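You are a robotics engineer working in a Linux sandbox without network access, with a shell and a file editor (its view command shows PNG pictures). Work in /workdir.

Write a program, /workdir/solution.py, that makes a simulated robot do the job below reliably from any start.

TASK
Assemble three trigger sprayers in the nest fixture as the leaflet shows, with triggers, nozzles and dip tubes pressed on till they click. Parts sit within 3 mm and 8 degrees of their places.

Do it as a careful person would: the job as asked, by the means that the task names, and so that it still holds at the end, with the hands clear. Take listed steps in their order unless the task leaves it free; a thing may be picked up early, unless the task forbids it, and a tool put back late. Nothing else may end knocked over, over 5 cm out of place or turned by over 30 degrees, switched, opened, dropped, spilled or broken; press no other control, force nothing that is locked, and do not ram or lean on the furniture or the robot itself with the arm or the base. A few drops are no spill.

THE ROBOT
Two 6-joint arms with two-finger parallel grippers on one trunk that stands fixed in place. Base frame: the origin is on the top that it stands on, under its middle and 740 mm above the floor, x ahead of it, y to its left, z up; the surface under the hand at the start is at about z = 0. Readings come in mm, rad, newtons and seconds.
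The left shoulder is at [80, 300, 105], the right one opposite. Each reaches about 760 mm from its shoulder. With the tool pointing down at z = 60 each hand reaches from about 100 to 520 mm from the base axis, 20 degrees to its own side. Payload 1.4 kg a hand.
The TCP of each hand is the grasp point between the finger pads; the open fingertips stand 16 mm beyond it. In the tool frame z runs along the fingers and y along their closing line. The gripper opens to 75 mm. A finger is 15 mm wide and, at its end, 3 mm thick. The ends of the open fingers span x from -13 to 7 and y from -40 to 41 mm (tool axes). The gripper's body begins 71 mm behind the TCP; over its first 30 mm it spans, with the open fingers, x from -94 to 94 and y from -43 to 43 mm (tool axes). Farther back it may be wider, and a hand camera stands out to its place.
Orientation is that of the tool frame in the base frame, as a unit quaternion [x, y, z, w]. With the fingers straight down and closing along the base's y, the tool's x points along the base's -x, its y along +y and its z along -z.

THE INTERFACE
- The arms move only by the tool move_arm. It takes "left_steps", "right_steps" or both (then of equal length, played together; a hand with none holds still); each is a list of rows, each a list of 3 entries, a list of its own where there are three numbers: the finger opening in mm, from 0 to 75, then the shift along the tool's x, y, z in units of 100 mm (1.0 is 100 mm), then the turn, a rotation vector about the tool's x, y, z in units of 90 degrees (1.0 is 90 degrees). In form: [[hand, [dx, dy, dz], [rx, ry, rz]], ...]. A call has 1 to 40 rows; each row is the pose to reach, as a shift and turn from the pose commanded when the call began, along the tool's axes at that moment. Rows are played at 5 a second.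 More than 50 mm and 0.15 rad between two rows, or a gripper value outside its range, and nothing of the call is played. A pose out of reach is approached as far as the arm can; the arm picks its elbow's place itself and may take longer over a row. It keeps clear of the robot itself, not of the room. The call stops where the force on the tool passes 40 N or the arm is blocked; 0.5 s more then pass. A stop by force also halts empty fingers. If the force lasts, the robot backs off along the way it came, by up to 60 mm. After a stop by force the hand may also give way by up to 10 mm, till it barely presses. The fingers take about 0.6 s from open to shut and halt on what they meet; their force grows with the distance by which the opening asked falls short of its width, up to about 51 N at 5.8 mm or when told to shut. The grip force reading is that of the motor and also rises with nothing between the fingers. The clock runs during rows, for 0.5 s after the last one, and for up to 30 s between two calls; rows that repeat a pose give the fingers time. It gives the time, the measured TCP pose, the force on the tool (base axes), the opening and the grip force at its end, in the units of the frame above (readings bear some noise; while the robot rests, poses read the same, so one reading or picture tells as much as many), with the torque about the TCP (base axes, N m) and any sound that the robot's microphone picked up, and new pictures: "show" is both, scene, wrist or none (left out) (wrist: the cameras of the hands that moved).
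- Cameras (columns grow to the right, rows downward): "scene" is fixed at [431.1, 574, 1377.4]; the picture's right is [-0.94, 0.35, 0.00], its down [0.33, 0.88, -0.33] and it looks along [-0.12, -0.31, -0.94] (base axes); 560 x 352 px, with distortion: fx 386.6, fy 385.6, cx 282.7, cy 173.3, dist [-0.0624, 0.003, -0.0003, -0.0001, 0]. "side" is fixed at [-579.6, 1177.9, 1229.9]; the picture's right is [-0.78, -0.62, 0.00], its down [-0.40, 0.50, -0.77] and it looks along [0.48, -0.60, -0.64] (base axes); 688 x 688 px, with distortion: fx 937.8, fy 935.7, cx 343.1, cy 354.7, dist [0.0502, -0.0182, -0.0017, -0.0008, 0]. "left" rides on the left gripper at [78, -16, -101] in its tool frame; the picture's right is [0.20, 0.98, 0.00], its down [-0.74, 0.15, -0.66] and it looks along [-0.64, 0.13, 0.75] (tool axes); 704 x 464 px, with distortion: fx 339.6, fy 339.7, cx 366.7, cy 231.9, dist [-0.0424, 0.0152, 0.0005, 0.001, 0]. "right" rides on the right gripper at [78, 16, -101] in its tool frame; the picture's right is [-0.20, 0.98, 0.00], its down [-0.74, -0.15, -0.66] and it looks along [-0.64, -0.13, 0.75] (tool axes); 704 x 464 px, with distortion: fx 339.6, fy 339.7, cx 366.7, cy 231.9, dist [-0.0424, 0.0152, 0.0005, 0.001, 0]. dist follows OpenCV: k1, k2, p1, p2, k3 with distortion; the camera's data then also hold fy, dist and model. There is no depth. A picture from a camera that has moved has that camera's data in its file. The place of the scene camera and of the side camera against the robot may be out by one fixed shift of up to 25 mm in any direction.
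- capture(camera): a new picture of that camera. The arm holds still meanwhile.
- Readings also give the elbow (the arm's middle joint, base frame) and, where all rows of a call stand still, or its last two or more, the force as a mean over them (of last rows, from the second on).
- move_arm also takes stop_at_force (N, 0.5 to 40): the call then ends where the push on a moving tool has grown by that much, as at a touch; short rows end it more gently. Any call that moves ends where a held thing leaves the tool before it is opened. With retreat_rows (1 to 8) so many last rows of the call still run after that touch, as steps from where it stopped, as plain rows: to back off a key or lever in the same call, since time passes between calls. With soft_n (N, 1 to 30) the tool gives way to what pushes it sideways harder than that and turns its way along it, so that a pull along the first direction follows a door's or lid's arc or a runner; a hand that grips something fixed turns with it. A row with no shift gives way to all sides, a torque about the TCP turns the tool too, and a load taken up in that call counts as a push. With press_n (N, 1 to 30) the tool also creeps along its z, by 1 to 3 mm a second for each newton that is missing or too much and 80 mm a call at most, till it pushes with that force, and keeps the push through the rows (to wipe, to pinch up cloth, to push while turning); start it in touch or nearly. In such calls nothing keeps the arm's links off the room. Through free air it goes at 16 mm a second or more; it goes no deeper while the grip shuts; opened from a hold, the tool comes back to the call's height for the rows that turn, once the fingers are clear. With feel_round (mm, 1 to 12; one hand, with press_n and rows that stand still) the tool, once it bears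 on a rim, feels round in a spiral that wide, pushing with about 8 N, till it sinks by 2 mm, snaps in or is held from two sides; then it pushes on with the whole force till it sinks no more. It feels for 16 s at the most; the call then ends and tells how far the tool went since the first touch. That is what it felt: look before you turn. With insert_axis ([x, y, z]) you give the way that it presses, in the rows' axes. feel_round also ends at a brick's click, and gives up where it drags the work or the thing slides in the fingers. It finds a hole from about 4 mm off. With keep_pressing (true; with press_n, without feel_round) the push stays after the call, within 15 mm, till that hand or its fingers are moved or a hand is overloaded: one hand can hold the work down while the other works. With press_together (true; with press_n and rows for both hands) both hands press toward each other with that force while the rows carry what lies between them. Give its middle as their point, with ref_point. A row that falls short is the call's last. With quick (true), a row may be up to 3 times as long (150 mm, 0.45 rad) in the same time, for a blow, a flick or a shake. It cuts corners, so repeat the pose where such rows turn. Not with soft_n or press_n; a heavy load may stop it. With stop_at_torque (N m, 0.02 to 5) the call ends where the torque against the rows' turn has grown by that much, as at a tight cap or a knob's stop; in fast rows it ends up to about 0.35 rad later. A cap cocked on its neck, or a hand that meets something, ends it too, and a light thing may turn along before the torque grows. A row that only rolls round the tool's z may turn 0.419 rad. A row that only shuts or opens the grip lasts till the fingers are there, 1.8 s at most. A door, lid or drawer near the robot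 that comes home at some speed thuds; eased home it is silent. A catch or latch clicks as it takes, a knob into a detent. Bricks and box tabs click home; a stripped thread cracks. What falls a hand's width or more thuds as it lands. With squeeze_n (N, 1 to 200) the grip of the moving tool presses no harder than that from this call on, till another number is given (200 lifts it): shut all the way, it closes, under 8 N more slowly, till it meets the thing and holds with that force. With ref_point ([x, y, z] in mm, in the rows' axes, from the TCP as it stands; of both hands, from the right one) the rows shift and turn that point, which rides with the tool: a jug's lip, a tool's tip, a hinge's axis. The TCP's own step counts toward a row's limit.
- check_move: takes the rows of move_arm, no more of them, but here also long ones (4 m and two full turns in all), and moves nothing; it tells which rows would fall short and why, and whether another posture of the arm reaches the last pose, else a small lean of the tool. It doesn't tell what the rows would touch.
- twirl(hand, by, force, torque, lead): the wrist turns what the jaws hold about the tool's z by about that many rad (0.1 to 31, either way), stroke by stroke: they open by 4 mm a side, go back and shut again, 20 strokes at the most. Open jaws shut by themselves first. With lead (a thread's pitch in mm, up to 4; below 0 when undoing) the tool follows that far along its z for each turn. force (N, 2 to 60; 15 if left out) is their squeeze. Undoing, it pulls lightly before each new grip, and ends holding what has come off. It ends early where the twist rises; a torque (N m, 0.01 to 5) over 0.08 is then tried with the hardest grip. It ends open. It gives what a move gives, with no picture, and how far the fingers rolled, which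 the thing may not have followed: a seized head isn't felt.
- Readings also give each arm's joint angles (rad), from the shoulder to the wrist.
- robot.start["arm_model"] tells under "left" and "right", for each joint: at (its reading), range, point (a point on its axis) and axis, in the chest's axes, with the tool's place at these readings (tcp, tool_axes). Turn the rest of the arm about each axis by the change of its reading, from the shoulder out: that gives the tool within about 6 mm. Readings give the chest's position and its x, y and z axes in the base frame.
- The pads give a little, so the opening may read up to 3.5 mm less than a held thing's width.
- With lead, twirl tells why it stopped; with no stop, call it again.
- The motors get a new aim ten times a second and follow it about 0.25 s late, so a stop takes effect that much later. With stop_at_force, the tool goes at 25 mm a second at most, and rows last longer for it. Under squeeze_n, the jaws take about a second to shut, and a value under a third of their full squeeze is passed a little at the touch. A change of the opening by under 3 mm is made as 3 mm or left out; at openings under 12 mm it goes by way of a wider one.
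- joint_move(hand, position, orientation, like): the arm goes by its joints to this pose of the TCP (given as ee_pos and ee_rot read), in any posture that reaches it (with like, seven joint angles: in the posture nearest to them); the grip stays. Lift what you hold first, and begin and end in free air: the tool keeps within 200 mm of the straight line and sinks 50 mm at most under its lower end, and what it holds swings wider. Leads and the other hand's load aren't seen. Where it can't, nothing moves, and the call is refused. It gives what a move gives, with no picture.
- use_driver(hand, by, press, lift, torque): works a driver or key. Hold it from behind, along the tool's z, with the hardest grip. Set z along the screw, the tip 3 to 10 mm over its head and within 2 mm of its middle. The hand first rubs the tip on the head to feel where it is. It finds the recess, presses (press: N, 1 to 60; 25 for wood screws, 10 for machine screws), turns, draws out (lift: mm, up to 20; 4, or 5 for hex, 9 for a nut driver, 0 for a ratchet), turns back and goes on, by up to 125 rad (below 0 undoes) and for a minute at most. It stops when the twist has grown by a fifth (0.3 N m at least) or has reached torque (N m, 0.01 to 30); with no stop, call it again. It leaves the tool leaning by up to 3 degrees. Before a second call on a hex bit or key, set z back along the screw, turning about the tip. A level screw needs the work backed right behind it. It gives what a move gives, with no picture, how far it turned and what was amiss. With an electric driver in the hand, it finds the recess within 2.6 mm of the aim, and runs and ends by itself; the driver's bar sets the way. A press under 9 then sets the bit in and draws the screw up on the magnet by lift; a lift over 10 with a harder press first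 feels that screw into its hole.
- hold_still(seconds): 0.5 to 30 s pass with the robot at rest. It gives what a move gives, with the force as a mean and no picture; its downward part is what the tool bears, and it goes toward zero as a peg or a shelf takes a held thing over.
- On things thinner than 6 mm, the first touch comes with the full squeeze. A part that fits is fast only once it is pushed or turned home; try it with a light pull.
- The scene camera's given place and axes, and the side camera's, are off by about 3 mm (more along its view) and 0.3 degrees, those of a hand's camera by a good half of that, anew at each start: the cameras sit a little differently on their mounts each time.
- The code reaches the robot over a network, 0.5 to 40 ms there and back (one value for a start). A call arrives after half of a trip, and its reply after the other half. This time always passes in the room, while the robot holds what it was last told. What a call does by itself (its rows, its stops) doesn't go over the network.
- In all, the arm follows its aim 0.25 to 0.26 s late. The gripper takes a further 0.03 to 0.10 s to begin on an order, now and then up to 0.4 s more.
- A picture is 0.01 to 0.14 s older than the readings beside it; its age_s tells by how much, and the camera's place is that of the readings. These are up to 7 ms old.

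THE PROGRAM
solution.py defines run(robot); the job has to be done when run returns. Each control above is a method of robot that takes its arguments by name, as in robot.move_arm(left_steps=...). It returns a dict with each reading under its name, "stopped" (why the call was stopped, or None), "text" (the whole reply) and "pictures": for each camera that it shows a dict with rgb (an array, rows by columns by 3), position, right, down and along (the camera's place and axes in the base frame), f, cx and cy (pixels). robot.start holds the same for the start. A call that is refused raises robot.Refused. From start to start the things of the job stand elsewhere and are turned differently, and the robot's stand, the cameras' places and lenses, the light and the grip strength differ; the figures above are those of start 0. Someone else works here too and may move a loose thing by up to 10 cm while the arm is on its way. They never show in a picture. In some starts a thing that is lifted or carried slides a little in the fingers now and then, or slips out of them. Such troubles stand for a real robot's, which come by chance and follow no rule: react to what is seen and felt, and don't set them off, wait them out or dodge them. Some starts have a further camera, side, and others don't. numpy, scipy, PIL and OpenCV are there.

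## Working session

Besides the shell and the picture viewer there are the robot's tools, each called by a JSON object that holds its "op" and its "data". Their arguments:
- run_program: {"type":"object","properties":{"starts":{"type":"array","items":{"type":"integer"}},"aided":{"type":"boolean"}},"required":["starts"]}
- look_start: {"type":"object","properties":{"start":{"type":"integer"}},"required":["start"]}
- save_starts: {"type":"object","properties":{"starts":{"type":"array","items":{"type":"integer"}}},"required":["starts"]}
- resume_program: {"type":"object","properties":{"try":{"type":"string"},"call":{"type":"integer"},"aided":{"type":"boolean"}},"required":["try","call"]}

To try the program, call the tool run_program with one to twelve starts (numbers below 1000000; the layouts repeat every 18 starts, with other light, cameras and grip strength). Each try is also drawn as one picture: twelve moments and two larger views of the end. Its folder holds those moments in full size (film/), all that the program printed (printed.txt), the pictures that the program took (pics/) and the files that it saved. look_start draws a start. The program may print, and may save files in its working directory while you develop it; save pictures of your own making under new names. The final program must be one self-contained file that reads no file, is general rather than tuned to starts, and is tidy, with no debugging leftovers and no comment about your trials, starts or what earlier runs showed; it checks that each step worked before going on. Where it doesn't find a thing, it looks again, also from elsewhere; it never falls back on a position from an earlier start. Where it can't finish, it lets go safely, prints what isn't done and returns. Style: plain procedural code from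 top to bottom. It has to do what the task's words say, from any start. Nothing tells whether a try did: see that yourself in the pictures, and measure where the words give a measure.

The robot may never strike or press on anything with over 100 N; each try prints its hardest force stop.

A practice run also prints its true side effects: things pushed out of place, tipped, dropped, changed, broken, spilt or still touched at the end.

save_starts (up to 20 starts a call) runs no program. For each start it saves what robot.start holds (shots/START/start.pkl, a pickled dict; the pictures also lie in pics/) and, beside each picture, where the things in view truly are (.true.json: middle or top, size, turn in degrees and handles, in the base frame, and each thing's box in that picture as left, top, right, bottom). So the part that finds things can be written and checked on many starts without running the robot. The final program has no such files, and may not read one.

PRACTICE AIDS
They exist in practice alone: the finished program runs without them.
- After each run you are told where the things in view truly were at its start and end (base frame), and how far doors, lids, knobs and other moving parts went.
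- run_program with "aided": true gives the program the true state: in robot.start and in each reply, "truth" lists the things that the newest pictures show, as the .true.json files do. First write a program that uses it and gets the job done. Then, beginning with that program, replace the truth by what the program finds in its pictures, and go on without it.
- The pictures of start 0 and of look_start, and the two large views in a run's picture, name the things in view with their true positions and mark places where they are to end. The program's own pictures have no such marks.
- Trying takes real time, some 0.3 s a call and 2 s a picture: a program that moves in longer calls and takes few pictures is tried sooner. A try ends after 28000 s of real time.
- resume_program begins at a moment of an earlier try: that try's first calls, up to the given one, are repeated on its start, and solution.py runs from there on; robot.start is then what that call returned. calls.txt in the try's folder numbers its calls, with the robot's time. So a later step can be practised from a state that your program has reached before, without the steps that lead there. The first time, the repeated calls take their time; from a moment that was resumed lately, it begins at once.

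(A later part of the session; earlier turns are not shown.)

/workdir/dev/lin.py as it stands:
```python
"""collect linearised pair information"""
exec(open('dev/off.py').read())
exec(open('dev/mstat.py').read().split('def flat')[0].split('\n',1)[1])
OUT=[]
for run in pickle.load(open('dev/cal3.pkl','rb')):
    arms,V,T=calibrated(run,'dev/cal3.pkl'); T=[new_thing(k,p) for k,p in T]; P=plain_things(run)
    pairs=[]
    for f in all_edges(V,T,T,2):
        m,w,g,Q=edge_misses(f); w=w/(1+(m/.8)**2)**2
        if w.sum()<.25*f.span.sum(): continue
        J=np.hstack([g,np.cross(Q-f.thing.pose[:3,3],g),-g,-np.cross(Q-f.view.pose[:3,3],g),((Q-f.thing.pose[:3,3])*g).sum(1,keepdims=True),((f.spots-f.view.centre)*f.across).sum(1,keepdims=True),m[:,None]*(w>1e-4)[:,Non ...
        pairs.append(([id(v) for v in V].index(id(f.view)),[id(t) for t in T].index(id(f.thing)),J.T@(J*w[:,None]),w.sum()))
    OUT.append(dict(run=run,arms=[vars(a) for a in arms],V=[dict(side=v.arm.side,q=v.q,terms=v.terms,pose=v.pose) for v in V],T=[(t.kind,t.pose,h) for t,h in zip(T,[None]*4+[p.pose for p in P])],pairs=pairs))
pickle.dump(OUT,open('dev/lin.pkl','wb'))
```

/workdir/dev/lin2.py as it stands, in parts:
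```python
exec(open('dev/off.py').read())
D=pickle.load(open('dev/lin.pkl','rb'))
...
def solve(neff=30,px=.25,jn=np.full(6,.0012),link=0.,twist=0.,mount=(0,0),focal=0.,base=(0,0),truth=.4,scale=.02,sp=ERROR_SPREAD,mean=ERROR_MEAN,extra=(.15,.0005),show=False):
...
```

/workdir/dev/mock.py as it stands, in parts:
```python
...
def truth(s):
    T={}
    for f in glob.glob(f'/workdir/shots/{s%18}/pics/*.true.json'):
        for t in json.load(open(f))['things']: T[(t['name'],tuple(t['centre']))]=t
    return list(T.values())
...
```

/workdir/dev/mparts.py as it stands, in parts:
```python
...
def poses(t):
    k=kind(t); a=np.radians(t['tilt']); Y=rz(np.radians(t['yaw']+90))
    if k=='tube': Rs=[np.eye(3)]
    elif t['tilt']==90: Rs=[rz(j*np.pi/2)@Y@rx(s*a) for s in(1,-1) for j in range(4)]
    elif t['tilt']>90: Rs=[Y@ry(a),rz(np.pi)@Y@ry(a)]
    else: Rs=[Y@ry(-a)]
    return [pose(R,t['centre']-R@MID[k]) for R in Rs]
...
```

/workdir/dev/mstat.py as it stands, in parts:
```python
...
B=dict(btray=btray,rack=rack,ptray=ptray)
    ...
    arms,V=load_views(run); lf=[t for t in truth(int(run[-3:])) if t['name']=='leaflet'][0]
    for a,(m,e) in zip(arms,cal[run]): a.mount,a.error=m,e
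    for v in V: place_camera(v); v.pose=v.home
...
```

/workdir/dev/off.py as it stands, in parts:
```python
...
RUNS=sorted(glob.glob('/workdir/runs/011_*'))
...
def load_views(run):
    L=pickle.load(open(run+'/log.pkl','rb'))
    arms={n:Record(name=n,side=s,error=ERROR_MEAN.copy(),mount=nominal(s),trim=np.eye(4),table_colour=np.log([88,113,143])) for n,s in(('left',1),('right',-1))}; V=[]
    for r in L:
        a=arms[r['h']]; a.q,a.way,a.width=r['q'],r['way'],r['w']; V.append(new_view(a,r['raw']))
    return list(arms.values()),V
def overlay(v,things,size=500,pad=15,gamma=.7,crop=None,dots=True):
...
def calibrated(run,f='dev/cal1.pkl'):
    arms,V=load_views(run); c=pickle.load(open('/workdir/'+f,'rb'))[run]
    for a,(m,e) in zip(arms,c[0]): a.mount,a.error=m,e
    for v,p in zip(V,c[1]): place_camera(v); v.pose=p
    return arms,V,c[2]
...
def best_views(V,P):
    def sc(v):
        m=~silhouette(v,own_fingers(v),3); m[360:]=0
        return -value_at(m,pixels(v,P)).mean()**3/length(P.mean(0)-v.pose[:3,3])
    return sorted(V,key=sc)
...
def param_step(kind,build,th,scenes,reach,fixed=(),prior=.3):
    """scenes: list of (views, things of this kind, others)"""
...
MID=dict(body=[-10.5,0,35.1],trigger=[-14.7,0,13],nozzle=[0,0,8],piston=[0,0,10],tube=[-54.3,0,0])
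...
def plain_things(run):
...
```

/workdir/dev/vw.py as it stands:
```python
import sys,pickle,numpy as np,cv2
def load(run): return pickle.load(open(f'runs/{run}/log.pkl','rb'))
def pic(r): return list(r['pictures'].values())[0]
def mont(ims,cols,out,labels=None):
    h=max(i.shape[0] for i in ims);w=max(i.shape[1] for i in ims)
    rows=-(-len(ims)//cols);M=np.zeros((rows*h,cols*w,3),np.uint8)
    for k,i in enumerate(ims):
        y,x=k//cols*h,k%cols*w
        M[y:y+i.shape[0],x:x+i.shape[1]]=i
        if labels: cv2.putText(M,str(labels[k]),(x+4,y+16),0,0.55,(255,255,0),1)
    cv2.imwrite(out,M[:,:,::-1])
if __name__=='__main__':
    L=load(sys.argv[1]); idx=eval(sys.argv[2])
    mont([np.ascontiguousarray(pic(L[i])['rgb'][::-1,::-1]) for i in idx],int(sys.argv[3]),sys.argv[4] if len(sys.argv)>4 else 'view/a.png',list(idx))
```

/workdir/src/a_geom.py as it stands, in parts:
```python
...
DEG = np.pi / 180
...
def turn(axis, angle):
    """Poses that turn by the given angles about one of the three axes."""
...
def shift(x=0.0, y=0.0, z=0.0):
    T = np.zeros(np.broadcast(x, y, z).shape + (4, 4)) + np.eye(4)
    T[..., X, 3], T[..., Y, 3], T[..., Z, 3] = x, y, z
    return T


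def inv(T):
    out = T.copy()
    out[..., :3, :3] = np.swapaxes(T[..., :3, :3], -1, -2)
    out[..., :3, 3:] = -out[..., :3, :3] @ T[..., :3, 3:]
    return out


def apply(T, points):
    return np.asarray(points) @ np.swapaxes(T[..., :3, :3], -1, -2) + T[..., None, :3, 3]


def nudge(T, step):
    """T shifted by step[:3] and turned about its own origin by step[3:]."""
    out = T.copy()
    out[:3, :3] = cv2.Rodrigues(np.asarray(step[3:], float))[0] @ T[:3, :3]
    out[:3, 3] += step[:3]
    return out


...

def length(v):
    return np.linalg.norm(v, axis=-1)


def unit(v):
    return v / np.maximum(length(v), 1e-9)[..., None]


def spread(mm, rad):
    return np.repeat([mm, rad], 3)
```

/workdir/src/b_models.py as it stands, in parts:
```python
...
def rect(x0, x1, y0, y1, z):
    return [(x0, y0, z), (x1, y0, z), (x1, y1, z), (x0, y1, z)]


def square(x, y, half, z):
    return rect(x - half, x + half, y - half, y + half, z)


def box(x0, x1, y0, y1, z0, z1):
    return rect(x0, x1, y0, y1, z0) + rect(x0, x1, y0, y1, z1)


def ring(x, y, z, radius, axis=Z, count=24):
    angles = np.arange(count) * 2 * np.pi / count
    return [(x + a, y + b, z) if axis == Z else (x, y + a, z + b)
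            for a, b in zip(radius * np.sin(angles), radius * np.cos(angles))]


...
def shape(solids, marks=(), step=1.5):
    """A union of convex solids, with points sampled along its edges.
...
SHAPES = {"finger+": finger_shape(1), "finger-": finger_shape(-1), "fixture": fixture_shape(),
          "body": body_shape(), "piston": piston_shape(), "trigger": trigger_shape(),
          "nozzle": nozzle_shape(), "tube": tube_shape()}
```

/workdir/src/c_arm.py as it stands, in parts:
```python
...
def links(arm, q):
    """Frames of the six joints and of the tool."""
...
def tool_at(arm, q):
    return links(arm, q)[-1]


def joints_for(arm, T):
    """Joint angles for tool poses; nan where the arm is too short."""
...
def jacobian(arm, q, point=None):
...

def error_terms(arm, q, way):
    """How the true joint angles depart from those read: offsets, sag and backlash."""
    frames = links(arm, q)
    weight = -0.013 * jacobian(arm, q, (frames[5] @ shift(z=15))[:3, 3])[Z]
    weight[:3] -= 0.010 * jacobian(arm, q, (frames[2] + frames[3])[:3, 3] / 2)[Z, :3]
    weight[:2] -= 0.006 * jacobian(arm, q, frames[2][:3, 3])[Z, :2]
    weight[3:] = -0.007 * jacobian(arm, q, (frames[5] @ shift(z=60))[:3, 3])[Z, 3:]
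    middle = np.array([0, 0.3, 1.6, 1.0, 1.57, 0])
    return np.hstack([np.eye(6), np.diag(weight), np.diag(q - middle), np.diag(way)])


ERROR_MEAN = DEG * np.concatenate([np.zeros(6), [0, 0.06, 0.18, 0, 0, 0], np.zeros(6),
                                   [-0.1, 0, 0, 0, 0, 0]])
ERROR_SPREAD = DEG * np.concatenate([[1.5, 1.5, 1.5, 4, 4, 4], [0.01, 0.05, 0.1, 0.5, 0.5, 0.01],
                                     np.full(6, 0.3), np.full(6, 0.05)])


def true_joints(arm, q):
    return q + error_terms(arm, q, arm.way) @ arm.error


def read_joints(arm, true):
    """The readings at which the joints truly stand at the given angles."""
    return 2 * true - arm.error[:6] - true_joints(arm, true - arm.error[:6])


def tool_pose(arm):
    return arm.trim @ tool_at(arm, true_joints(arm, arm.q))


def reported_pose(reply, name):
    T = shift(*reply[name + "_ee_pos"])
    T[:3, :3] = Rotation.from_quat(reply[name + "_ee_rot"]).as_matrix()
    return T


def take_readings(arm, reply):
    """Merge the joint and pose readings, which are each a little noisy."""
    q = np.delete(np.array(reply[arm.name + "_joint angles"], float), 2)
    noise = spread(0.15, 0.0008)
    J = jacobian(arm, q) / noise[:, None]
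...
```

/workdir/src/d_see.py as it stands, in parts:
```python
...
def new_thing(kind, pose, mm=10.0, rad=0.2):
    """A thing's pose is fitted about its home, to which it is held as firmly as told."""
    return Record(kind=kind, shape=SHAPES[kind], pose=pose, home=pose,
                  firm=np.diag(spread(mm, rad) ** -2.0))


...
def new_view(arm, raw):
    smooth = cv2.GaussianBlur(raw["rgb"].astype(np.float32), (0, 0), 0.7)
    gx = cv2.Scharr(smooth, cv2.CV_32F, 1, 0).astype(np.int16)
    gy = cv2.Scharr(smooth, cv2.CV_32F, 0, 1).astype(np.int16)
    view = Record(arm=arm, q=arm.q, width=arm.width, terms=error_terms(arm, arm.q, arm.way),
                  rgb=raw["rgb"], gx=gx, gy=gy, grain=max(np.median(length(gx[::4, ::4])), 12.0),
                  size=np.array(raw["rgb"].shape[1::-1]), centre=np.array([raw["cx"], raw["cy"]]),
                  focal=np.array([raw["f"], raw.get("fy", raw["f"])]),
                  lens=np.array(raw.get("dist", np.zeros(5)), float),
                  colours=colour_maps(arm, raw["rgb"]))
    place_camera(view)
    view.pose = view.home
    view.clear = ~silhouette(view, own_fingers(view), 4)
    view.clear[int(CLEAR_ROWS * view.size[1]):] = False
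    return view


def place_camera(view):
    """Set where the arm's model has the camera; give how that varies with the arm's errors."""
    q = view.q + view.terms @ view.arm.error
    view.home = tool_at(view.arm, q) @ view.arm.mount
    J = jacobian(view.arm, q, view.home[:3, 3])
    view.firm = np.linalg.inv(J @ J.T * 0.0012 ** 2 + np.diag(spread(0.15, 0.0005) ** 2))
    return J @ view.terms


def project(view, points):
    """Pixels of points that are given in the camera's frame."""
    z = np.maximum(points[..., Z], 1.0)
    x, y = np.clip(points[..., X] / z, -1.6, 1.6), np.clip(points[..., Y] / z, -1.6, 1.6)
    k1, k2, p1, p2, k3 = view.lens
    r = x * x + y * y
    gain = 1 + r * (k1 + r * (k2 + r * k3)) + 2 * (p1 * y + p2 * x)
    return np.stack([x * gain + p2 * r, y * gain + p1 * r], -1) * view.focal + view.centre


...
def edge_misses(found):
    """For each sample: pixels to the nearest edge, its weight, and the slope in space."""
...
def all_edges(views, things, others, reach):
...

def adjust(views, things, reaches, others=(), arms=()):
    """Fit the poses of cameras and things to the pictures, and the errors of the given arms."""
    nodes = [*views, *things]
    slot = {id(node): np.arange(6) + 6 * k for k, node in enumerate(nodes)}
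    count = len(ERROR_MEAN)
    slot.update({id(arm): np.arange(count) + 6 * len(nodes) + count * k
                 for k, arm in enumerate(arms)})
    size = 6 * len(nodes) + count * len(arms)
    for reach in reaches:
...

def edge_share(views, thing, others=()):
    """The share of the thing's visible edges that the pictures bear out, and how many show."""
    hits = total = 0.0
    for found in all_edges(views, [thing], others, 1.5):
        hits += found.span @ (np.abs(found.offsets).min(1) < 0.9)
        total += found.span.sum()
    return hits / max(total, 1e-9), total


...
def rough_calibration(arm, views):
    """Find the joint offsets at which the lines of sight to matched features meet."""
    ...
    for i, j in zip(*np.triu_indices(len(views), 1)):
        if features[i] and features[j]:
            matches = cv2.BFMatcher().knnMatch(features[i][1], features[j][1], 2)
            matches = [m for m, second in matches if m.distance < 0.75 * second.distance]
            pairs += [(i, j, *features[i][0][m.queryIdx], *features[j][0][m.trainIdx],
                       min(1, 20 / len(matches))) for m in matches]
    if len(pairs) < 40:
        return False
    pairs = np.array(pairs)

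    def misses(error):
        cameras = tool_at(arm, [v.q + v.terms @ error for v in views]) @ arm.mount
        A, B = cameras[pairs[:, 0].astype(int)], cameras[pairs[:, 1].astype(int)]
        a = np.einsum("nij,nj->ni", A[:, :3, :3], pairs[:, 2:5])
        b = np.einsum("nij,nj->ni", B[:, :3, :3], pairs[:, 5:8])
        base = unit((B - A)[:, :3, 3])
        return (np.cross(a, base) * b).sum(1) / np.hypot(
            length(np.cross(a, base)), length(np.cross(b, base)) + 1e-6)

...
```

```bash
cd /workdir
python3 - <<'E'
s=open('src/a_geom.py').read()
s=s[:s.index('def nudge')]+'''def length(v):
    return np.linalg.norm(v, axis=-1)


def unit(v):
    return v / np.maximum(length(v), 1e-9)[..., None]


def spin(twist):
    """Poses that turn by the given rotation vectors."""
    twist = np.asarray(twist, float)
    angle = length(twist)[..., None, None]
    K = np.zeros(twist.shape[:-1] + (4, 4))
    K[..., (Z, X, Y), (Y, Z, X)] = unit(twist)
    K = K - np.swapaxes(K, -1, -2)
    return np.eye(4) + np.sin(angle) * K + (1 - np.cos(angle)) * K @ K


def nudge(T, step):
    """T shifted by step[:3] and turned about its own origin by step[3:]."""
    step = np.asarray(step, float)
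    out = spin(step[..., 3:]) @ T
    out[..., :3, 3] = T[..., :3, 3] + step[..., :3]
    return out


def angle_between(A, B):
    return np.arccos(np.clip(((A * B)[..., :3, :3].sum((-1, -2)) - 1) / 2, -1, 1))


def gap(A, B):
    """The step that nudges B onto A."""
    R = A[..., :3, :3] @ np.swapaxes(B[..., :3, :3], -1, -2)
    axis = (R - np.swapaxes(R, -1, -2))[..., (Z, X, Y), (Y, Z, X)]
    angle = np.arctan2(length(axis), np.trace(R, axis1=-2, axis2=-1) - 1)
    return np.concatenate([(A - B)[..., :3, 3], unit(axis) * angle[..., None]], -1)


def spread(mm, rad):
    return np.repeat([mm, rad], 3)


'''
open('src/a_geom.py','w').write(s)

s=open('src/c_arm.py').read()
a=s.index('def error_terms'); b=s.index('def reported_pose')
s=s[:a]+'''def error_terms(arm, q, way):
    """How the true joint angles depart from those read: offsets, sag, gain and backlash."""
    frames = links(arm, q)
    weight = -0.013 * jacobian(arm, q, (frames[5] @ shift(z=15))[:3, 3])[Z]
    weight[:3] -= 0.010 * jacobian(arm, q, (frames[2] + frames[3])[:3, 3] / 2)[Z, :3]
    weight[:2] -= 0.006 * jacobian(arm, q, frames[2][:3, 3])[Z, :2]
    weight[3:] = -0.007 * jacobian(arm, q, (frames[5] @ shift(z=60))[:3, 3])[Z, 3:]
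    return np.hstack([np.eye(6), np.diag(weight - [0, 8, 5, 0, 0, 0]),
                      np.diag(q - [0, 0.3, 1.6, 1.0, 1.57, 0]), np.diag(way), np.zeros((6, 6))])


ERROR_UNITS = np.concatenate([np.full(24, DEG), spread(1, DEG)])
ERROR_MEAN = ERROR_UNITS * np.ravel([       # offset, sag, gain, backlash; the pose of the base
    [0, 0.5, -0.2, 0, 0, 0], [0, 0.04, 0.15, 0.7, 0.45, 0], [0, -0.05, -0.1, -0.05, -0.35, 0],
    [-0.11, -0.03, -0.01, -0.04, -0.05, -0.03], [0.2, 0.2, -0.2, -0.1, -0.38, 0]])
ERROR_SPREAD = ERROR_UNITS * np.ravel([
    [0.6, 0.5, 0.6, 2.5, 2.5, 3.5], [0.01, 0.03, 0.06, 0.3, 0.2, 0.01], [0.12] * 6,
    [0.03] * 6, [1.5, 1.5, 1.0, 0.2, 0.25, 0.01]])


def base_pose(arm, error):
    """Where the arm truly stands, given that its readings are zeroed on the first pose."""
    tip = tool_at(arm, arm.first + error @ arm.first_terms.T)[..., :3, 3]
    return (nudge(shift(*tool_at(arm, arm.first)[:3, 3]), error[..., -6:])
            @ shift(*np.moveaxis(-tip, -1, 0)))


def set_error(arm, error):
    arm.error, arm.base = error, base_pose(arm, error)


def true_joints(arm, q):
    return q + error_terms(arm, q, arm.way) @ arm.error


def read_joints(arm, true):
    """The readings at which the joints truly stand at the given angles."""
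    return 2 * true - arm.error[:6] - true_joints(arm, true - arm.error[:6])


def hand_at(arm, true):
    return arm.base @ tool_at(arm, true)


def reach(arm, T):
    """True joint angles for true tool poses."""
    return joints_for(arm, inv(arm.base) @ T)


def hand_now(arm):
    return hand_at(arm, true_joints(arm, arm.q))


'''+s[b:]
open('src/c_arm.py','w').write(s)

s=open('src/d_see.py').read()
a=s.index('def place_camera'); b=s.index('def project')
s=s[:a]+'''def cameras_at(arm, views, errors):
    """Where the arm's model has the views' cameras, for each row of errors."""
    q = np.array([view.q + errors @ view.terms.T for view in views])
    return base_pose(arm, errors) @ tool_at(arm, q) @ arm.mount


def place_camera(view):
    view.pose = view.home = cameras_at(view.arm, [view], view.arm.error)[0]
    J = jacobian(view.arm, view.q, view.home[:3, 3])
    view.firm = np.linalg.inv(J @ J.T * 0.0012 ** 2 + np.diag(spread(0.2, 0.0007) ** 2))


'''+s[b:]
s=s.replace('''    place_camera(view)
    view.pose = view.home
''','''    place_camera(view)
''').replace('''        place_camera(view)
        view.pose = view.home
''','''        place_camera(view)
''')
a=s.index('def adjust'); b=s.index('def edge_share')
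s=s[:a]+'''def adjust(views, things, reaches, others=(), arms=(), steady=False):
    """Fit the things' poses to the pictures, with the given arms' errors and the cameras' poses.

    Steady cameras stay where they are.
    """
    nodes = [*views, *things]
    slot = {id(node): np.arange(6) + 6 * k for k, node in enumerate(nodes)}
    count = len(ERROR_MEAN)
    slot.update({id(arm): np.arange(count) + 6 * len(nodes) + count * k
                 for k, arm in enumerate(arms)})
    size = 6 * len(nodes) + count * len(arms)
    before = [view.pose for view in views]
    for span in reaches:
        edges = all_edges(views, things, others, span)
        for scale in (span / 2, span / 3, span / 4):
            terms, slopes = [], {}
            for arm in arms:
                terms.append((slot[id(arm)], np.eye(count), (arm.error - ERROR_MEAN) / ERROR_SPREAD))
                own = [view for view in views if view.arm is arm]
                trials = arm.error + 0.01 * ERROR_SPREAD * np.eye(count + 1, count, -1)
                for view, cameras in zip(own, cameras_at(arm, own, trials)):
                    view.home = cameras[0]
                    slopes[id(view)] = gap(cameras[1:], cameras[0]).T / 0.01
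            for k, node in enumerate(nodes):
                columns, J = slot[id(node)], np.eye(6)
                if id(node) in slopes:
                    columns = np.concatenate([columns, slot[id(node.arm)]])
                    J = np.hstack([J, -slopes[id(node)]])
                root = np.linalg.cholesky(node.firm).T
                home = before[k] if steady and k < len(views) else node.home
                terms.append((columns, root @ J, root @ gap(node.pose, home)))
            for found in edges:
                miss, weight, slope, points = edge_misses(found)
                weight = weight / (1 + (miss / scale) ** 2) ** 2
                root = np.sqrt(weight * 30 / (30 + weight.sum())) / max(0.4 * scale, 0.25)
                J = np.hstack([slope, np.cross(points - found.thing.pose[:3, 3], slope),
                               -slope, -np.cross(points - found.view.pose[:3, 3], slope)])
                terms.append((np.concatenate([slot[id(found.thing)], slot[id(found.view)]]),
                              J * root[:, None], miss * root))
            H, b = np.zeros((size, size)), np.zeros(size)
            for columns, J, miss in terms:
                H[np.ix_(columns, columns)] += J.T @ J
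                b[columns] += J.T @ miss
            step = -np.linalg.solve(H, b)
            for node in nodes:
                node.pose = nudge(node.pose, step[slot[id(node)]])
            for arm in arms:
                set_error(arm, arm.error + ERROR_SPREAD * step[slot[id(arm)]])
    for view, pose in zip(views, before if steady else ()):
        view.pose = pose


'''+s[b:]
a=s.index('    def misses(error)')
s=s[:a]+'''    first, second = pairs[:, :2].astype(int).T
    for scale in np.geomspace(0.06, 0.002, 24):
        trials = arm.error + 0.01 * ERROR_SPREAD * np.eye(7, len(ERROR_MEAN), -1)
        cameras = cameras_at(arm, views, trials)
        a = np.einsum("nkij,nj->kni", cameras[first, :, :3, :3], pairs[:, 2:5])
        b = np.einsum("nkij,nj->kni", cameras[second, :, :3, :3], pairs[:, 5:8])
        base = np.swapaxes(unit(cameras[second, :, :3, 3] - cameras[first, :, :3, 3]), 0, 1)
        misses = (np.cross(a, base) * b).sum(2) / np.hypot(
            length(np.cross(a, base)), length(np.cross(b, base)) + 1e-6)
        J = (misses[1:] - misses[0]) / 0.01
        weight = pairs[:, 8] / (1 + (misses[0] / scale) ** 2) ** 2 / (2 * scale) ** 2
        step = np.zeros(len(ERROR_MEAN))
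        step[:6] = np.linalg.solve(J * weight @ J.T + np.eye(6), J @ (misses[0] * weight)
                                   + ((arm.error - ERROR_MEAN) / ERROR_SPREAD)[:6])
        set_error(arm, arm.error - step * ERROR_SPREAD)
    for view in views:
        place_camera(view)
    return np.mean(np.abs(misses[0]) < 0.005), len(pairs)
'''
s=s.replace("    pairs = np.array(pairs)\n\n","    pairs = np.array(pairs)\n")
open('src/d_see.py','w').write(s)

s=open('dev/off.py').read()
s=s.replace("    for r in L:\n        a=arms","    for a in arms.values(): a.first=np.array([0.003,0.435,1.272,1.429,1.56,0.0]); a.first_terms=error_terms(a,a.first,np.zeros(6)); set_error(a,ERROR_MEAN)\n    for r in L:\n        a=arms")
s=s.replace("a.mount,a.error=m,e","a.mount=m; set_error(a,e)")
open('dev/off.py','w').write(s)
s=open('dev/mstat.py').read()
s=s.replace("a.mount,a.error=m,e","a.mount=m; set_error(a,e)")
open('dev/mstat.py','w').write(s)
E
cat > dev/t2.py <<'E'
exec(open('dev/off.py').read())
cal=pickle.load(open('dev/cal0.pkl','rb')); out={}
for run in RUNS:
    arms,V=load_views(run)
    for a,(m,e) in zip(arms,cal[run]):
        a.mount=m; t=time.time(); r=rough_calibration(a,[v for v in V if v.arm is a]); print(r,a.error[:6]/DEG,a.base[:3,3],time.time()-t)
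    out[run]=[(a.mount,a.error) for a in arms]
pickle.dump(out,open('dev/cal0.pkl','wb'))
E
export OMP_NUM_THREADS=1; python3 dev/t2.py;  time python3 dev/mstat.py "range(9)" "3.5,3,2.5,2,2" fit
```

```text
(np.float64(0.17790811339198437), 4092) [-0.    0.2   0.05  3.54  1.1  -0.96] [15.71 -4.01 -4.28] 3.5876498222351074
(np.float64(0.287061288632792), 1909) [-0.    0.64 -0.28  0.11  1.44 -1.96] [-0.05  5.67 -1.16] 1.6946136951446533
(np.float64(0.23623262995367988), 3886) [-0.    0.42 -0.02 -0.76 -2.36  1.63] [-2.58  8.07 -0.01] 2.6244449615478516
(np.float64(0.3062185929648241), 3184) [-0.    0.87 -0.21  0.19 -2.35  1.68] [ 0.5  -8.11  0.09] 2.0731678009033203
(np.float64(0.21503865073787773), 4269) [ 0.    0.24 -0.13  1.16  1.16  0.67] [ 5.11 -2.92 -2.56] 2.4685473442077637
(np.float64(0.23728813559322035), 1593) [ 0.    0.71 -0.36 -2.01  0.47 -3.13] [-9.36  3.74  0.42] 1.4609673023223877
(np.float64(0.19043947571318426), 3891) [ 0.    0.88 -0.29 -1.72  0.18 -2.96] [-7.91 -2.8   2.53] 2.473900556564331
(np.float64(0.3557919621749409), 3384) [ 0.    0.73 -0.29 -0.05 -0.32 -2.6 ] [-0.81  1.05 -0.52] 1.8336548805236816
(np.float64(0.23003678857390175), 4621) [-0.    0.48  0.01  5.31  1.07 -3.6 ] [22.68 -5.98 -4.85] 2.9921436309814453
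(np.float64(0.3912922132291376), 3583) [ 0.    0.79 -0.15 -0.44  1.77  1.09] [-1.93  4.28  0.56] 2.1739706993103027
(np.float64(0.22479044958089917), 3937) [ 0.    0.45 -0.48 -0.45  2.11  0.22] [-3.06 -5.99 -1.5 ] 2.282257318496704
(np.float64(0.35509227614490774), 2926) [-0.    0.71 -0.25 -1.48  1.51 -4.92] [-6.79  8.11  0.43] 2.2026169300079346
(np.float64(0.2294736842105263), 4275) [-0.    0.34 -0.29 -1.02 -0.52  4.95] [-4.83  5.29 -1.13] 2.8764688968658447
(np.float64(0.34257634257634256), 2849) [ 0.    0.32 -0.09  1.64  1.27 -4.81] [ 7.08  7.37 -3.47] 2.2954304218292236
(np.float64(0.2628332231769112), 4539) [ 0.    0.45 -0.21  3.27  0.97 -1.59] [13.49 -4.13 -3.57] 2.7748570442199707
(np.float64(0.2911392405063291), 2844) [ 0.    0.71 -0.25 -1.55  1.11 -1.17] [-6.94  4.1   0.54] 1.7753748893737793
(np.float64(0.204696394686907), 4216) [-0.    0.54 -0.08  3.22 -0.34  1.38] [13.73  1.96 -2.66] 2.83516788482666
(np.float64(0.281447963800905), 2210) [0.   0.36 0.12 2.14 0.05 0.51] [10.08 -0.22 -2.91] 1.689465045928955
btray {'x': 44.2, 'y': 102.9, 'top': 3.7, 'pitch': 66.2, 'dx': 1.7, 'bev': 0.0}
rack {'x': 57.6, 'y': 74.8, 'top': 3.9, 'a': 34.9, 'b': -34.5, 't': 2.7, 'w': 7.8, 'h': 20.4, 'bev': 0.0}
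ptray {'x': 84.8, 'y': 99.8, 'top': 8, 'p': 61.9, 'a': 60.1, 'ar': 3.0, 'ah': 11.9, 'b': 12.2, 'bw': 4.6, 'bh': 17.1, 'c': -6.8, 'ct': 1.3, 'cw': 5.8, 'ch': 16.3, 'd': -59.8, 'dw': 8.6, 'dh': 12.0, 'bev': 1.8}
[426.95 200.08] [-10.75 289.67  -0.14] [-151.55  235.07   -0.27] [ -97.46 -275.14   -0.08] [0.75 0.54 0.66 0.67]
[376.61 150.37] [-11.03 289.5   -0.01] [-151.59  234.78   -0.03] [ -97.48 -275.71   -0.12] [0.78 0.6  0.7  0.67]
[426.76 300.08] [-11.58 289.25   0.02] [-151.53  234.78   -0.15] [ -97.38 -274.91   -0.08] [0.72 0.53 0.62 0.65]
[426.9  100.47] [-11.12 289.58  -0.03] [-151.67  235.16   -0.07] [ -97.41 -276.     -0.22] [0.76 0.56 0.7  0.69]
[376.8   99.74] [-10.61 289.33   0.04] [-151.32  235.64   -0.08] [ -97.3  -275.04   -0.11] [0.78 0.58 0.59 0.67]
[426.52 150.67] [-11.11 290.43  -0.03] [-151.65  235.01   -0.08] [ -97.25 -276.07   -0.12] [0.79 0.58 0.71 0.65]
[426.89 100.69] [-10.57 289.95  -0.17] [-151.32  234.88   -0.2 ] [ -97.32 -275.52   -0.11] [0.73 0.52 0.62 0.64]
[326.9  100.15] [-10.66 288.22   0.12] [-151.46  234.91   -0.08] [ -97.19 -275.17   -0.21] [0.78 0.51 0.65 0.68]
[426.81 200.2 ] [-10.96 290.36   0.14] [-151.54  234.81   -0.05] [ -97.21 -275.12   -0.03] [0.78 0.57 0.66 0.67]
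body [-0.4  -0.21 -1.35  0.63] [0.39 0.67 1.17 0.04]
trigger [-0.4   0.07 -0.41  0.79] [0.72 0.44 1.11 0.02]
nozzle [ 0.03  0.01 -0.13  0.75] [0.29 0.32 1.43 0.04]
piston [ 0.11  0.   -1.23  0.75] [0.58 0.32 0.91 0.04]
tube [-0.25 -0.29 -1.31  0.61] [0.46 0.6  0.37 0.13]
[[ 0.08  0.56 -0.31  0.73  0.43 -0.92]
 [ 0.    0.04  0.14  0.79  0.48  0.  ]
 [ 0.01 -0.05 -0.12 -0.05 -0.38  0.01]
 [-0.11 -0.03 -0.01 -0.04 -0.06 -0.04]
 [16.56  9.91 -1.73 -0.17 -0.48 -0.  ]]
[[ 0.34  0.29  0.36  2.24  1.24  2.52]
 [ 0.    0.02  0.03  0.23  0.05  0.  ]
 [ 0.05  0.04  0.09  0.04  0.05  0.04]
 [ 0.01  0.02  0.01  0.01  0.02  0.02]
 [18.49 36.83 37.67  0.17  0.28  0.  ]]
[array([0.38, 0.37, 0.31, 0.08, 0.06, 0.09]), array([0.24, 0.38, 0.24, 0.05, 0.06, 0.08]), array([0.29, 0.42, 0.4 , 0.09, 0.07, 0.08]), array([0.21, 0.15, 0.18, 0.06, 0.08, 0.03]), array([0.28, 0.3 , 0.26, 0.08, 0.07, 0.08]), array([0.45, 0.22, 0.36, 0.07, 0.08, 0.08])]
real	2m36.849s
user	2m27.432s
sys	0m2.974s
```

```bash
cd /workdir && cat > dev/t2.py <<'E'
exec(open('dev/off.py').read())
C=pickle.load(open('dev/cal3.pkl','rb'))
for run in RUNS[:6]:
    print(run,[ (e[-6:]/ERROR_UNITS[-6:]).round(2) for m,e in C[run][0]])
    print('; '.join('%s %d %d %.0f: %.1f'%(k[:2],*h.pose[:3,3],p[2,3]-h.pose[2,3]) for (k,p),h in sorted(zip(C[run][2][4:],plain_things(run)),key=lambda a:a[1].pose[0,3])))
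print({t['name']:t for t in truth(0)})
E
python3 dev/t2.py
```

```text
/workdir/runs/011_start110 [array([ 0.06,  0.9 , -0.42, -0.18, -0.46, -0.  ]), array([ 0.12, -0.13,  0.65, -0.16, -0.44,  0.  ])]
tr 111 -139 5: 1.4; bo 173 515 0: -0.1; pi 181 151 0: -0.2; bo 226 291 0: -0.4; no 254 -221 0: 1.0; no 281 -158 8: 0.5; bo 300 601 0: -1.7; no 315 -113 8: 0.1; tu 339 484 20: -1.0; tu 339 436 20: -1.0; tu 339 388 20: -0.8; pi 465 -107 0: -1.3; tr 488 130 5: -2.2; pi 495 35 0: -2.5; tr 526 -165 5: -1.2
/workdir/runs/011_start112 [array([ 0.82, -0.29, -0.81, -0.02, -0.2 ,  0.  ]), array([ 0.08,  1.  ,  0.82, -0.39, -0.72, -0.  ])]
tr 82 40 5: 0.9; no 107 -72 0: 1.0; pi 150 16 0: -0.2; bo 182 195 0: -0.7; no 240 115 0: -0.7; bo 278 562 0: -1.7; tu 289 434 20: -1.3; tu 289 386 20: -1.1; tu 289 338 20: -1.2; pi 294 147 0: -1.8; pi 403 -111 0: -1.8; no 438 -28 0: -1.9; bo 583 437 0: -4.3
/workdir/runs/011_start113 [array([ 0.41,  0.72, -0.23, -0.16, -0.29, -0.  ]), array([ 0.39,  0.45,  0.7 , -0.21, -0.73,  0.  ])]
tr 88 -30 5: 1.9; bo 172 303 0: 0.2; no 242 176 0: 0.0; no 246 74 8: 0.3; pi 285 356 0: -1.1; no 289 -198 0: 1.0; pi 327 193 0: -1.0; tu 339 584 20: -1.3; tu 339 536 20: -1.1; tu 339 488 20: -1.4; pi 485 130 0: -2.3; tr 549 21 5: -2.0; bo 562 545 7: -4.2
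/workdir/runs/011_start115 [array([ 0.28,  1.16, -0.73, -0.25, -0.79, -0.  ]), array([ 0.51, -1.  ,  0.65, -0.2 , -0.27, -0.  ])]
tr 124 -197 5: 0.6; pi 170 -336 0: 0.9; bo 171 51 0: 0.2; pi 260 151 0: -1.1; no 307 -110 8: -0.3; bo 311 88 0: -1.1; bo 312 199 0: -1.3; no 323 -194 8: 0.2; no 325 8 0: -1.0; tu 339 384 20: -1.6; tu 339 336 20: -1.9; tu 339 288 20: -1.0; tr 495 -283 5: -1.1; pi 535 -239 0: -1.5
/workdir/runs/011_start116 [array([ 0.38,  1.11, -0.92, -0.64, -0.41,  0.  ]), array([ 0.2 , -0.05, -0.16, -0.06, -0.92,  0.  ])]
no 36 -88 0: 1.3; tr 192 96 5: -0.5; tr 216 -20 5: -0.3; bo 233 177 0: -1.4; pi 234 59 0: -1.2; no 281 89 0: -1.2; tu 289 384 20: -1.4; tu 289 336 20: -1.6; tu 289 288 20: -1.5; pi 293 15 0: -1.4; bo 308 203 7: -2.8; tr 314 -179 13: -0.5; no 404 -114 0: -1.3; pi 445 -137 0: -2.3
/workdir/runs/011_start117 [array([ 0.18,  0.8 , -1.04, -0.17, -0.17, -0.  ]), array([ 1.05, -0.74,  0.43,  0.01, -0.92,  0.  ])]
tr 135 116 5: 0.7; bo 219 532 7: -1.6; no 281 80 0: -0.6; bo 289 171 0: -1.0; bo 298 564 0: -1.8; tu 339 434 20: -1.3; tu 339 386 20: -2.0; tu 339 338 20: -1.1; pi 361 -269 0: -0.0; no 374 -143 8: -0.3; pi 451 -26 0: -2.1; pi 472 -103 0: -1.7; tr 524 -250 5: -0.6
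{'sprayer body': {'name': 'sprayer body', 'centre': [521.0, 382.0, 35.0], 'size': [31.0, 63.0, 70.0], 'yaw': -60.0, 'tilt': 0, 'foot_top_z': [0.0, 70.0], 'box': [420, 215, 448, 284]}, 'pump piston': {'name': 'pump piston', 'centre': [208.0, -277.0, 10.0], 'size': [10.0, 10.0, 20.0], 'yaw': 22.0, 'tilt': 0, 'foot_top_z': [0.0, 20.0]}, 'blue trigger': {'name': 'blue trigger', 'centre': [144.0, -36.0, 7.0], 'size': [17.0, 46.0, 26.0], 'yaw': -158.0, 'tilt': 33, 'foot_top_z': [-16.0, 31.0]}, 'blue nozzle': {'name': 'blue nozzle', 'centre': [335.0, 102.0, 8.0], 'size': [17.0, 17.0, 16.0], 'yaw': 151.0, 'tilt': 0, 'foot_top_z': [0.0, 16.0]}, 'dip tube': {'name': 'dip tube', 'centre': [285.0, 288.0, 20.0], 'size': [12.0, 12.0, 109.0], 'yaw': -90.0, 'tilt': 90, 'foot_top_z': [13.0, 27.0]}, 'leaflet': {'name': 'leaflet', 'centre': [611.0, 116.0, 133.0], 'size': [420.0, 193.0, 265.0], 'yaw': -94.0, 'tilt': 0, 'foot_top_z': [0.0, 265.0], 'box': [-4, 171, 388, 478]}}
```

```bash
cd /workdir && cat > dev/mstat.py <<'E'
exec(open('dev/off.py').read())
def bplate(x,y,top,bev,low): return box(-x,x,-y,y,low,top-bev)+box(bev-x,x-bev,bev-y,y-bev,0,top)
def pock(pitch,floor,x0,x1,x2,x3,yi,yo,h0,h1,h2,c=1):
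    S=[]
    for y in (-pitch,0,pitch):
        S+=[box(x0,x1,y-yo,y+yo,floor,floor+h0),box(x2,x3,y-yo,y+yo,floor,floor+h2-4)+rect(x2+3*c,x3,y-yo,y+yo,floor+h2)]
        S+=[box(x1,x2,y+s*yi,y+s*yo,floor,floor+h1-2)+rect(x1,x2,y+s*(yi+2*c),y+s*yo,floor+h1) for s in(-1,1)]
    return S
def fixture(x,y,top,bev,low,pitch,bx,by,bh,br,**k):
    return shape([bplate(x,y,top,bev,low)]+pock(pitch,top,**k)+[ring(u,v,top,br,count=6)+ring(u,v,top+bh,br,count=6) for u in(-bx,bx) for v in(-by,by)],step=3)
def btray(x,y,top,pitch,**k): return shape([box(-x,x,-y,y,0,top)]+pock(pitch,top,**k),step=3)
def rack(x,y,top,a,b,t,w,h): return shape([box(-x,x,-y,y,0,top)]+[box(u-t,u+t,v-w,v+w,top,h) for u in(a,b) for v in(-48,0,48)],step=3)
def ptray(x,y,top,p,a,ar,ah,b,bw,bh,c,ct,cw,ch,d,dw,dh,bev,low):
    S=[bplate(x,y,top,bev,low)]
    for v in(-p,0,p): S+=[ring(a,v,top,ar)+ring(a,v,ah,ar),square(b,v,bw,top)+square(b,v,bw,bh),box(c-ct,c+ct,v-cw,v+cw,top,ch),square(d,v,dw,top)+square(d,v,dw,dh)]
    return shape(S,[(square(d,v,5.2,dh),(0,0,1),0) for v in(-p,0,p)],step=3)
B=dict(fixture=fixture,btray=btray,rack=rack,ptray=ptray)
TH=dict(fixture=dict(x=48.55,y=140.05,top=16,bev=2.1,low=2,pitch=85,bx=36.5,by=128,bh=3.4,br=6,x0=-34.4,x1=-15.8,x2=27.2,x3=36,yi=14.63,yo=21.55,h0=14,h1=16.8,h2=37.7),
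 btray=dict(x=44.2,y=102.9,top=4,pitch=66.2,x0=-32.7,x1=-14.1,x2=28.9,x3=37.7,yi=14.63,yo=21.55,h0=14,h1=16.8,h2=37.7),rack=dict(x=57.5,y=74.8,top=4,a=35,b=-34.5,t=2.7,w=7.8,h=21),
 ptray=dict(x=84.8,y=99.8,top=8,p=62,a=60.1,ar=3,ah=12,b=12.2,bw=4.6,bh=17,c=-6.8,ct=1.3,cw=5.8,ch=16.3,d=-59.8,dw=8.6,dh=12,bev=1.8,low=1.8))
if os.path.exists('dev/th_stat.pkl'): TH=pickle.load(open('dev/th_stat.pkl','rb'))
for k in B: SHAPES[k]=B[k](**TH[k])
def flat(k,T): t=new_thing(k,T); t.firm=np.diag(np.array([20,20,.01,1e-5,1e-5,.05])**-2.); return t
SC=[]
cal=pickle.load(open('dev/cal3.pkl','rb')); out={}
ERROR_MEAN[-6:]=0
for run in [RUNS[i] for i in eval(sys.argv[1])]:
    arms,V,T0=calibrated(run,'dev/cal3.pkl')
    T=[flat(k,shift(*p[:2,3])@turn(Z,p[1,0])) for k,p in T0[:4]]
    P=plain_things(run)
    for p,(k,q) in zip(P,T0[4:]):
        p.firm=np.diag(spread(3,.03)**-2.); p.pose=q
        if p.kind in('nozzle','piston') or (p.kind=='body' and p.home[2,2]>.99): p.firm[2,2]=100
    T+=P; SC.append((arms,V,T)); out[run]=SC[-1]
for reach_ in eval(sys.argv[2]):
    for arms,V,T in SC: adjust(V,T,(abs(reach_),),arms=arms)
    if reach_>0:
      for k in B: param_step(k,B[k],TH[k],[(V,[t for t in T if t.kind==k],T) for a,V,T in SC],reach_,['top'] if k in('ptray','fixture') else [],prior=.1)
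for k in B: print(k,{a:round(b,1) for a,b in TH[k].items()})
pickle.dump(TH,open('dev/th_stat.pkl','wb'))
for arms,V,T in SC:
    print(T[0].pose[:2,3],*[(gap(inv(T[0].pose)@t.pose,np.eye(4))*[1,1,1,1,1,1/DEG])[[0,1,5]] for t in T[1:4]],np.array([edge_share(V,t,T)[0] for t in T[:4]]))
for k in MID: 
    D=np.array([np.r_[(inv(t.home)@t.pose)[:3,3],edge_share(V,t,T)[0]] for a,V,T in SC for t in T if t.kind==k]); print(k,np.median(D,0),1.5*np.median(abs(D-np.median(D,0)),0))
cal.update({r:([(a.mount,a.error) for a in arms],[v.pose for v in V],[(t.kind,t.pose) for t in T]) for r,(arms,V,T) in out.items()}); pickle.dump(cal,open('dev/cal3.pkl','wb'))
E=np.array([a.error for arms,V,T in SC for a in arms])/ERROR_UNITS
print(np.hstack([E.mean(0).reshape(-1,6),E.std(0).reshape(-1,6)]))
print(np.sqrt(np.mean([gap(v.pose,v.home)**2 for arms,V,T in SC for v in V],0))*spread(1,1/DEG))
E
rm dev/th_stat.pkl; export OMP_NUM_THREADS=1; time python3 dev/mstat.py "range(9)" "-6,-3.5,-3.5,-3,-2.5,2,2,2,2"; python3 dev/t2.py | head -12
```

```text
fixture {'x': 48.6, 'y': 140.2, 'top': 16, 'bev': 2.1, 'low': 2.3, 'pitch': 85.0, 'bx': 36.5, 'by': 128.0, 'bh': 3.3, 'br': 6.0, 'x0': -34.4, 'x1': -15.7, 'x2': 27.2, 'x3': 36.0, 'yi': 14.6, 'yo': 21.6, 'h0': 13.9, 'h1': 16.7, 'h2': 37.7}
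btray {'x': 45.0, 'y': 103.8, 'top': 3.7, 'pitch': 66.7, 'x0': -33.5, 'x1': -15.7, 'x2': 29.0, 'x3': 38.0, 'yi': 14.8, 'yo': 22.1, 'h0': 14.2, 'h1': 17.1, 'h2': 38.5}
rack {'x': 57.9, 'y': 75.1, 'top': 4.0, 'a': 34.8, 'b': -34.8, 't': 2.7, 'w': 7.8, 'h': 20.7}
ptray {'x': 85.0, 'y': 100.0, 'top': 8, 'p': 62.0, 'a': 60.0, 'ar': 2.9, 'ah': 12.0, 'b': 12.0, 'bw': 4.5, 'bh': 17.0, 'c': -7.0, 'ct': 1.3, 'cw': 5.7, 'ch': 16.3, 'd': -60.0, 'dw': 8.6, 'dh': 11.9, 'bev': 1.8, 'low': 1.4}
[426.76 199.58] [ -8.94 292.17   0.01] [-151.54  235.84   -0.01] [ -96.47 -274.99    0.04] [0.75 0.55 0.6  0.75]
[376.29 149.77] [ -9.38 291.06   0.02] [-151.49  235.56   -0.01] [ -96.46 -274.9     0.03] [0.8  0.58 0.67 0.77]
[426.59 300.02] [ -9.53 289.92   0.17] [-151.12  235.25   -0.04] [ -96.57 -274.81   -0.  ] [0.73 0.56 0.57 0.72]
[426.52  99.97] [ -9.2  290.73   0.07] [-151.19  235.79   -0.05] [ -96.66 -275.09    0.  ] [0.76 0.6  0.64 0.73]
[376.59  99.68] [ -9.6  289.5    0.01] [-151.45  235.32   -0.07] [ -96.5  -274.89    0.02] [0.77 0.59 0.62 0.74]
[426.47 149.97] [ -8.98 292.11  -0.04] [-151.2   235.68    0.05] [ -96.68 -274.84   -0.02] [0.79 0.58 0.67 0.7 ]
[426.58 100.12] [ -9.24 291.44   0.05] [-151.71  235.41    0.08] [ -96.51 -274.96    0.03] [0.74 0.54 0.54 0.67]
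[326.69 100.02] [ -9.48 289.26   0.05] [-151.5   235.     -0.02] [ -96.45 -274.83   -0.04] [0.77 0.55 0.62 0.74]
[426.55 200.24] [ -9.39 290.33   0.17] [-151.48  235.26   -0.03] [ -96.39 -275.02    0.05] [0.79 0.57 0.62 0.74]
body [-0.29  0.2  -0.32  0.63] [0.36 0.85 0.28 0.03]
trigger [0.07 0.1  0.06 0.79] [0.34 0.58 0.34 0.02]
nozzle [-0.02 -0.03  0.13  0.75] [0.33 0.27 0.06 0.02]
piston [ 0.2   0.06 -0.14  0.75] [0.61 0.41 0.13 0.04]
tube [-0.26 -0.16 -0.42  0.63] [0.28 0.33 0.33 0.07]
[[ 0.1   0.73 -0.17  0.48  0.47 -0.92  0.32  0.27  0.32  2.11  1.23  2.51]
 [ 0.    0.04  0.13  0.84  0.52  0.    0.    0.02  0.02  0.13  0.06  0.  ]
 [ 0.   -0.05 -0.07 -0.06 -0.42 -0.    0.06  0.03  0.05  0.03  0.06  0.04]
 [-0.11 -0.03 -0.01 -0.04 -0.06 -0.04  0.01  0.01  0.01  0.01  0.01  0.02]
 [-0.15  0.06  0.89 -0.04 -0.91 -0.    0.33  0.66  0.3   0.21  0.27  0.  ]]
[0.32 0.33 0.28 0.08 0.07 0.09]
/workdir/runs/011_start110 [array([-0.27,  0.68,  1.68, -0.03, -0.85, -0.  ]), array([-0.33, -0.44,  0.63,  0.07, -0.87,  0.  ])]
tr 111 -139 5: -0.0; bo 173 515 0: 0.0; pi 181 151 0: -0.1; bo 226 291 0: 0.1; no 254 -221 0: 0.2; no 281 -158 8: 0.1; bo 300 601 0: -0.4; no 315 -113 8: 0.1; tu 339 484 20: 0.1; tu 339 436 20: 0.1; tu 339 388 20: 0.2; pi 465 -107 0: -0.1; tr 488 130 5: -0.1; pi 495 35 0: -0.3; tr 526 -165 5: 0.1
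/workdir/runs/011_start112 [array([ 0.36, -0.4 ,  0.84,  0.01, -0.64,  0.  ]), array([-0.44,  1.  ,  1.11, -0.18, -1.17, -0.  ])]
tr 82 40 5: 0.4; no 107 -72 0: 0.3; pi 150 16 0: -0.1; bo 182 195 0: -0.1; no 240 115 0: 0.1; bo 278 562 0: -0.5; tu 289 434 20: -0.6; tu 289 386 20: -0.6; tu 289 338 20: -0.4; pi 294 147 0: -0.3; pi 403 -111 0: -0.2; no 438 -28 0: 0.0; bo 583 437 0: -0.4
/workdir/runs/011_start113 [array([-0.32,  0.52,  1.06, -0.14, -0.78, -0.  ]), array([ 0.02,  0.36,  0.47, -0.02, -1.08,  0.  ])]
tr 88 -30 5: 0.4; bo 172 303 0: -0.1; no 242 176 0: 0.2; no 246 74 8: 0.2; pi 285 356 0: -0.2; no 289 -198 0: 0.2; pi 327 193 0: -0.0; tu 339 584 20: 0.7; tu 339 536 20: -0.3; tu 339 488 20: -0.1; pi 485 130 0: -0.2; tr 549 21 5: 0.0; bo 562 545 7: -1.6
/workdir/runs/011_start115 [array([ 0.05,  1.16,  0.59, -0.29, -1.21, -0.  ]), array([-0.16, -0.88,  1.01,  0.04, -0.75, -0.  ])]
tr 124 -197 5: -0.1; pi 170 -336 0: -0.0; bo 171 51 0: 0.1; pi 260 151 0: -0.3; no 307 -110 8: 0.1; bo 311 88 0: -0.0; bo 312 199 0: -0.2; no 323 -194 8: 0.1; no 325 8 0: 0.1; tu 339 384 20: -0.7; tu 339 336 20: -0.7; tu 339 288 20: -0.2; tr 495 -283 5: -0.0; pi 535 -239 0: -0.0
/workdir/runs/011_start116 [array([ 0.44,  1.13,  0.46, -0.68, -0.8 , -0.  ]), array([-0.36, -0.53,  0.8 ,  0.15, -1.35,  0.  ])]
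no 36 -88 0: 0.2; tr 192 96 5: 0.0; tr 216 -20 5: 0.1; bo 233 177 0: -0.3; pi 234 59 0: -0.2; no 281 89 0: 0.0; tu 289 384 20: -0.5; tu 289 336 20: -0.5; tu 289 288 20: -0.4; pi 293 15 0: -0.1; bo 308 203 7: -1.4; tr 314 -179 13: 0.1; no 404 -114 0: 0.1; pi 445 -137 0: -0.1
/workdir/runs/011_start117 [array([-0.34,  0.68,  0.81, -0.13, -0.52, -0.  ]), array([ 0.45, -0.71,  0.87,  0.19, -1.28,  0.  ])]
tr 135 116 5: 0.4; bo 219 532 7: -1.2; no 281 80 0: 0.2; bo 289 171 0: -0.0; bo 298 564 0: -0.5; tu 339 434 20: -0.5; tu 339 386 20: -0.5; tu 339 338 20: -0.3; pi 361 -269 0: 0.0; no 374 -143 8: 0.1; pi 451 -26 0: -0.2; pi 472 -103 0: -0.1; tr 524 -250 5: 0.6
real	1m59.629s
user	1m55.143s
sys	0m3.025s
```

```bash
cd /workdir && rm -f view/*.png; cat > dev/t.py <<'E'
exec(open('dev/off.py').read())
src=open('dev/mstat.py').read().split('def flat')[0].split('\n',1)[1]; exec(src)
ims=[]
for r in eval(sys.argv[1]):
    arms,V,T=calibrated(RUNS[r],'dev/cal3.pkl'); T=[new_thing(k,p) for k,p in T]
    p=[t for t in T if t.kind==sys.argv[2]][0]
    for v in best_views(V,apply(p.pose,p.shape.corners))[:2]: ims+=[overlay(v,T,800,crop=[p],gamma=.6)]
mont(ims,2,'view/b.png')
E
python3 dev/t.py 0,5 btray
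```

```text
(no output)
```

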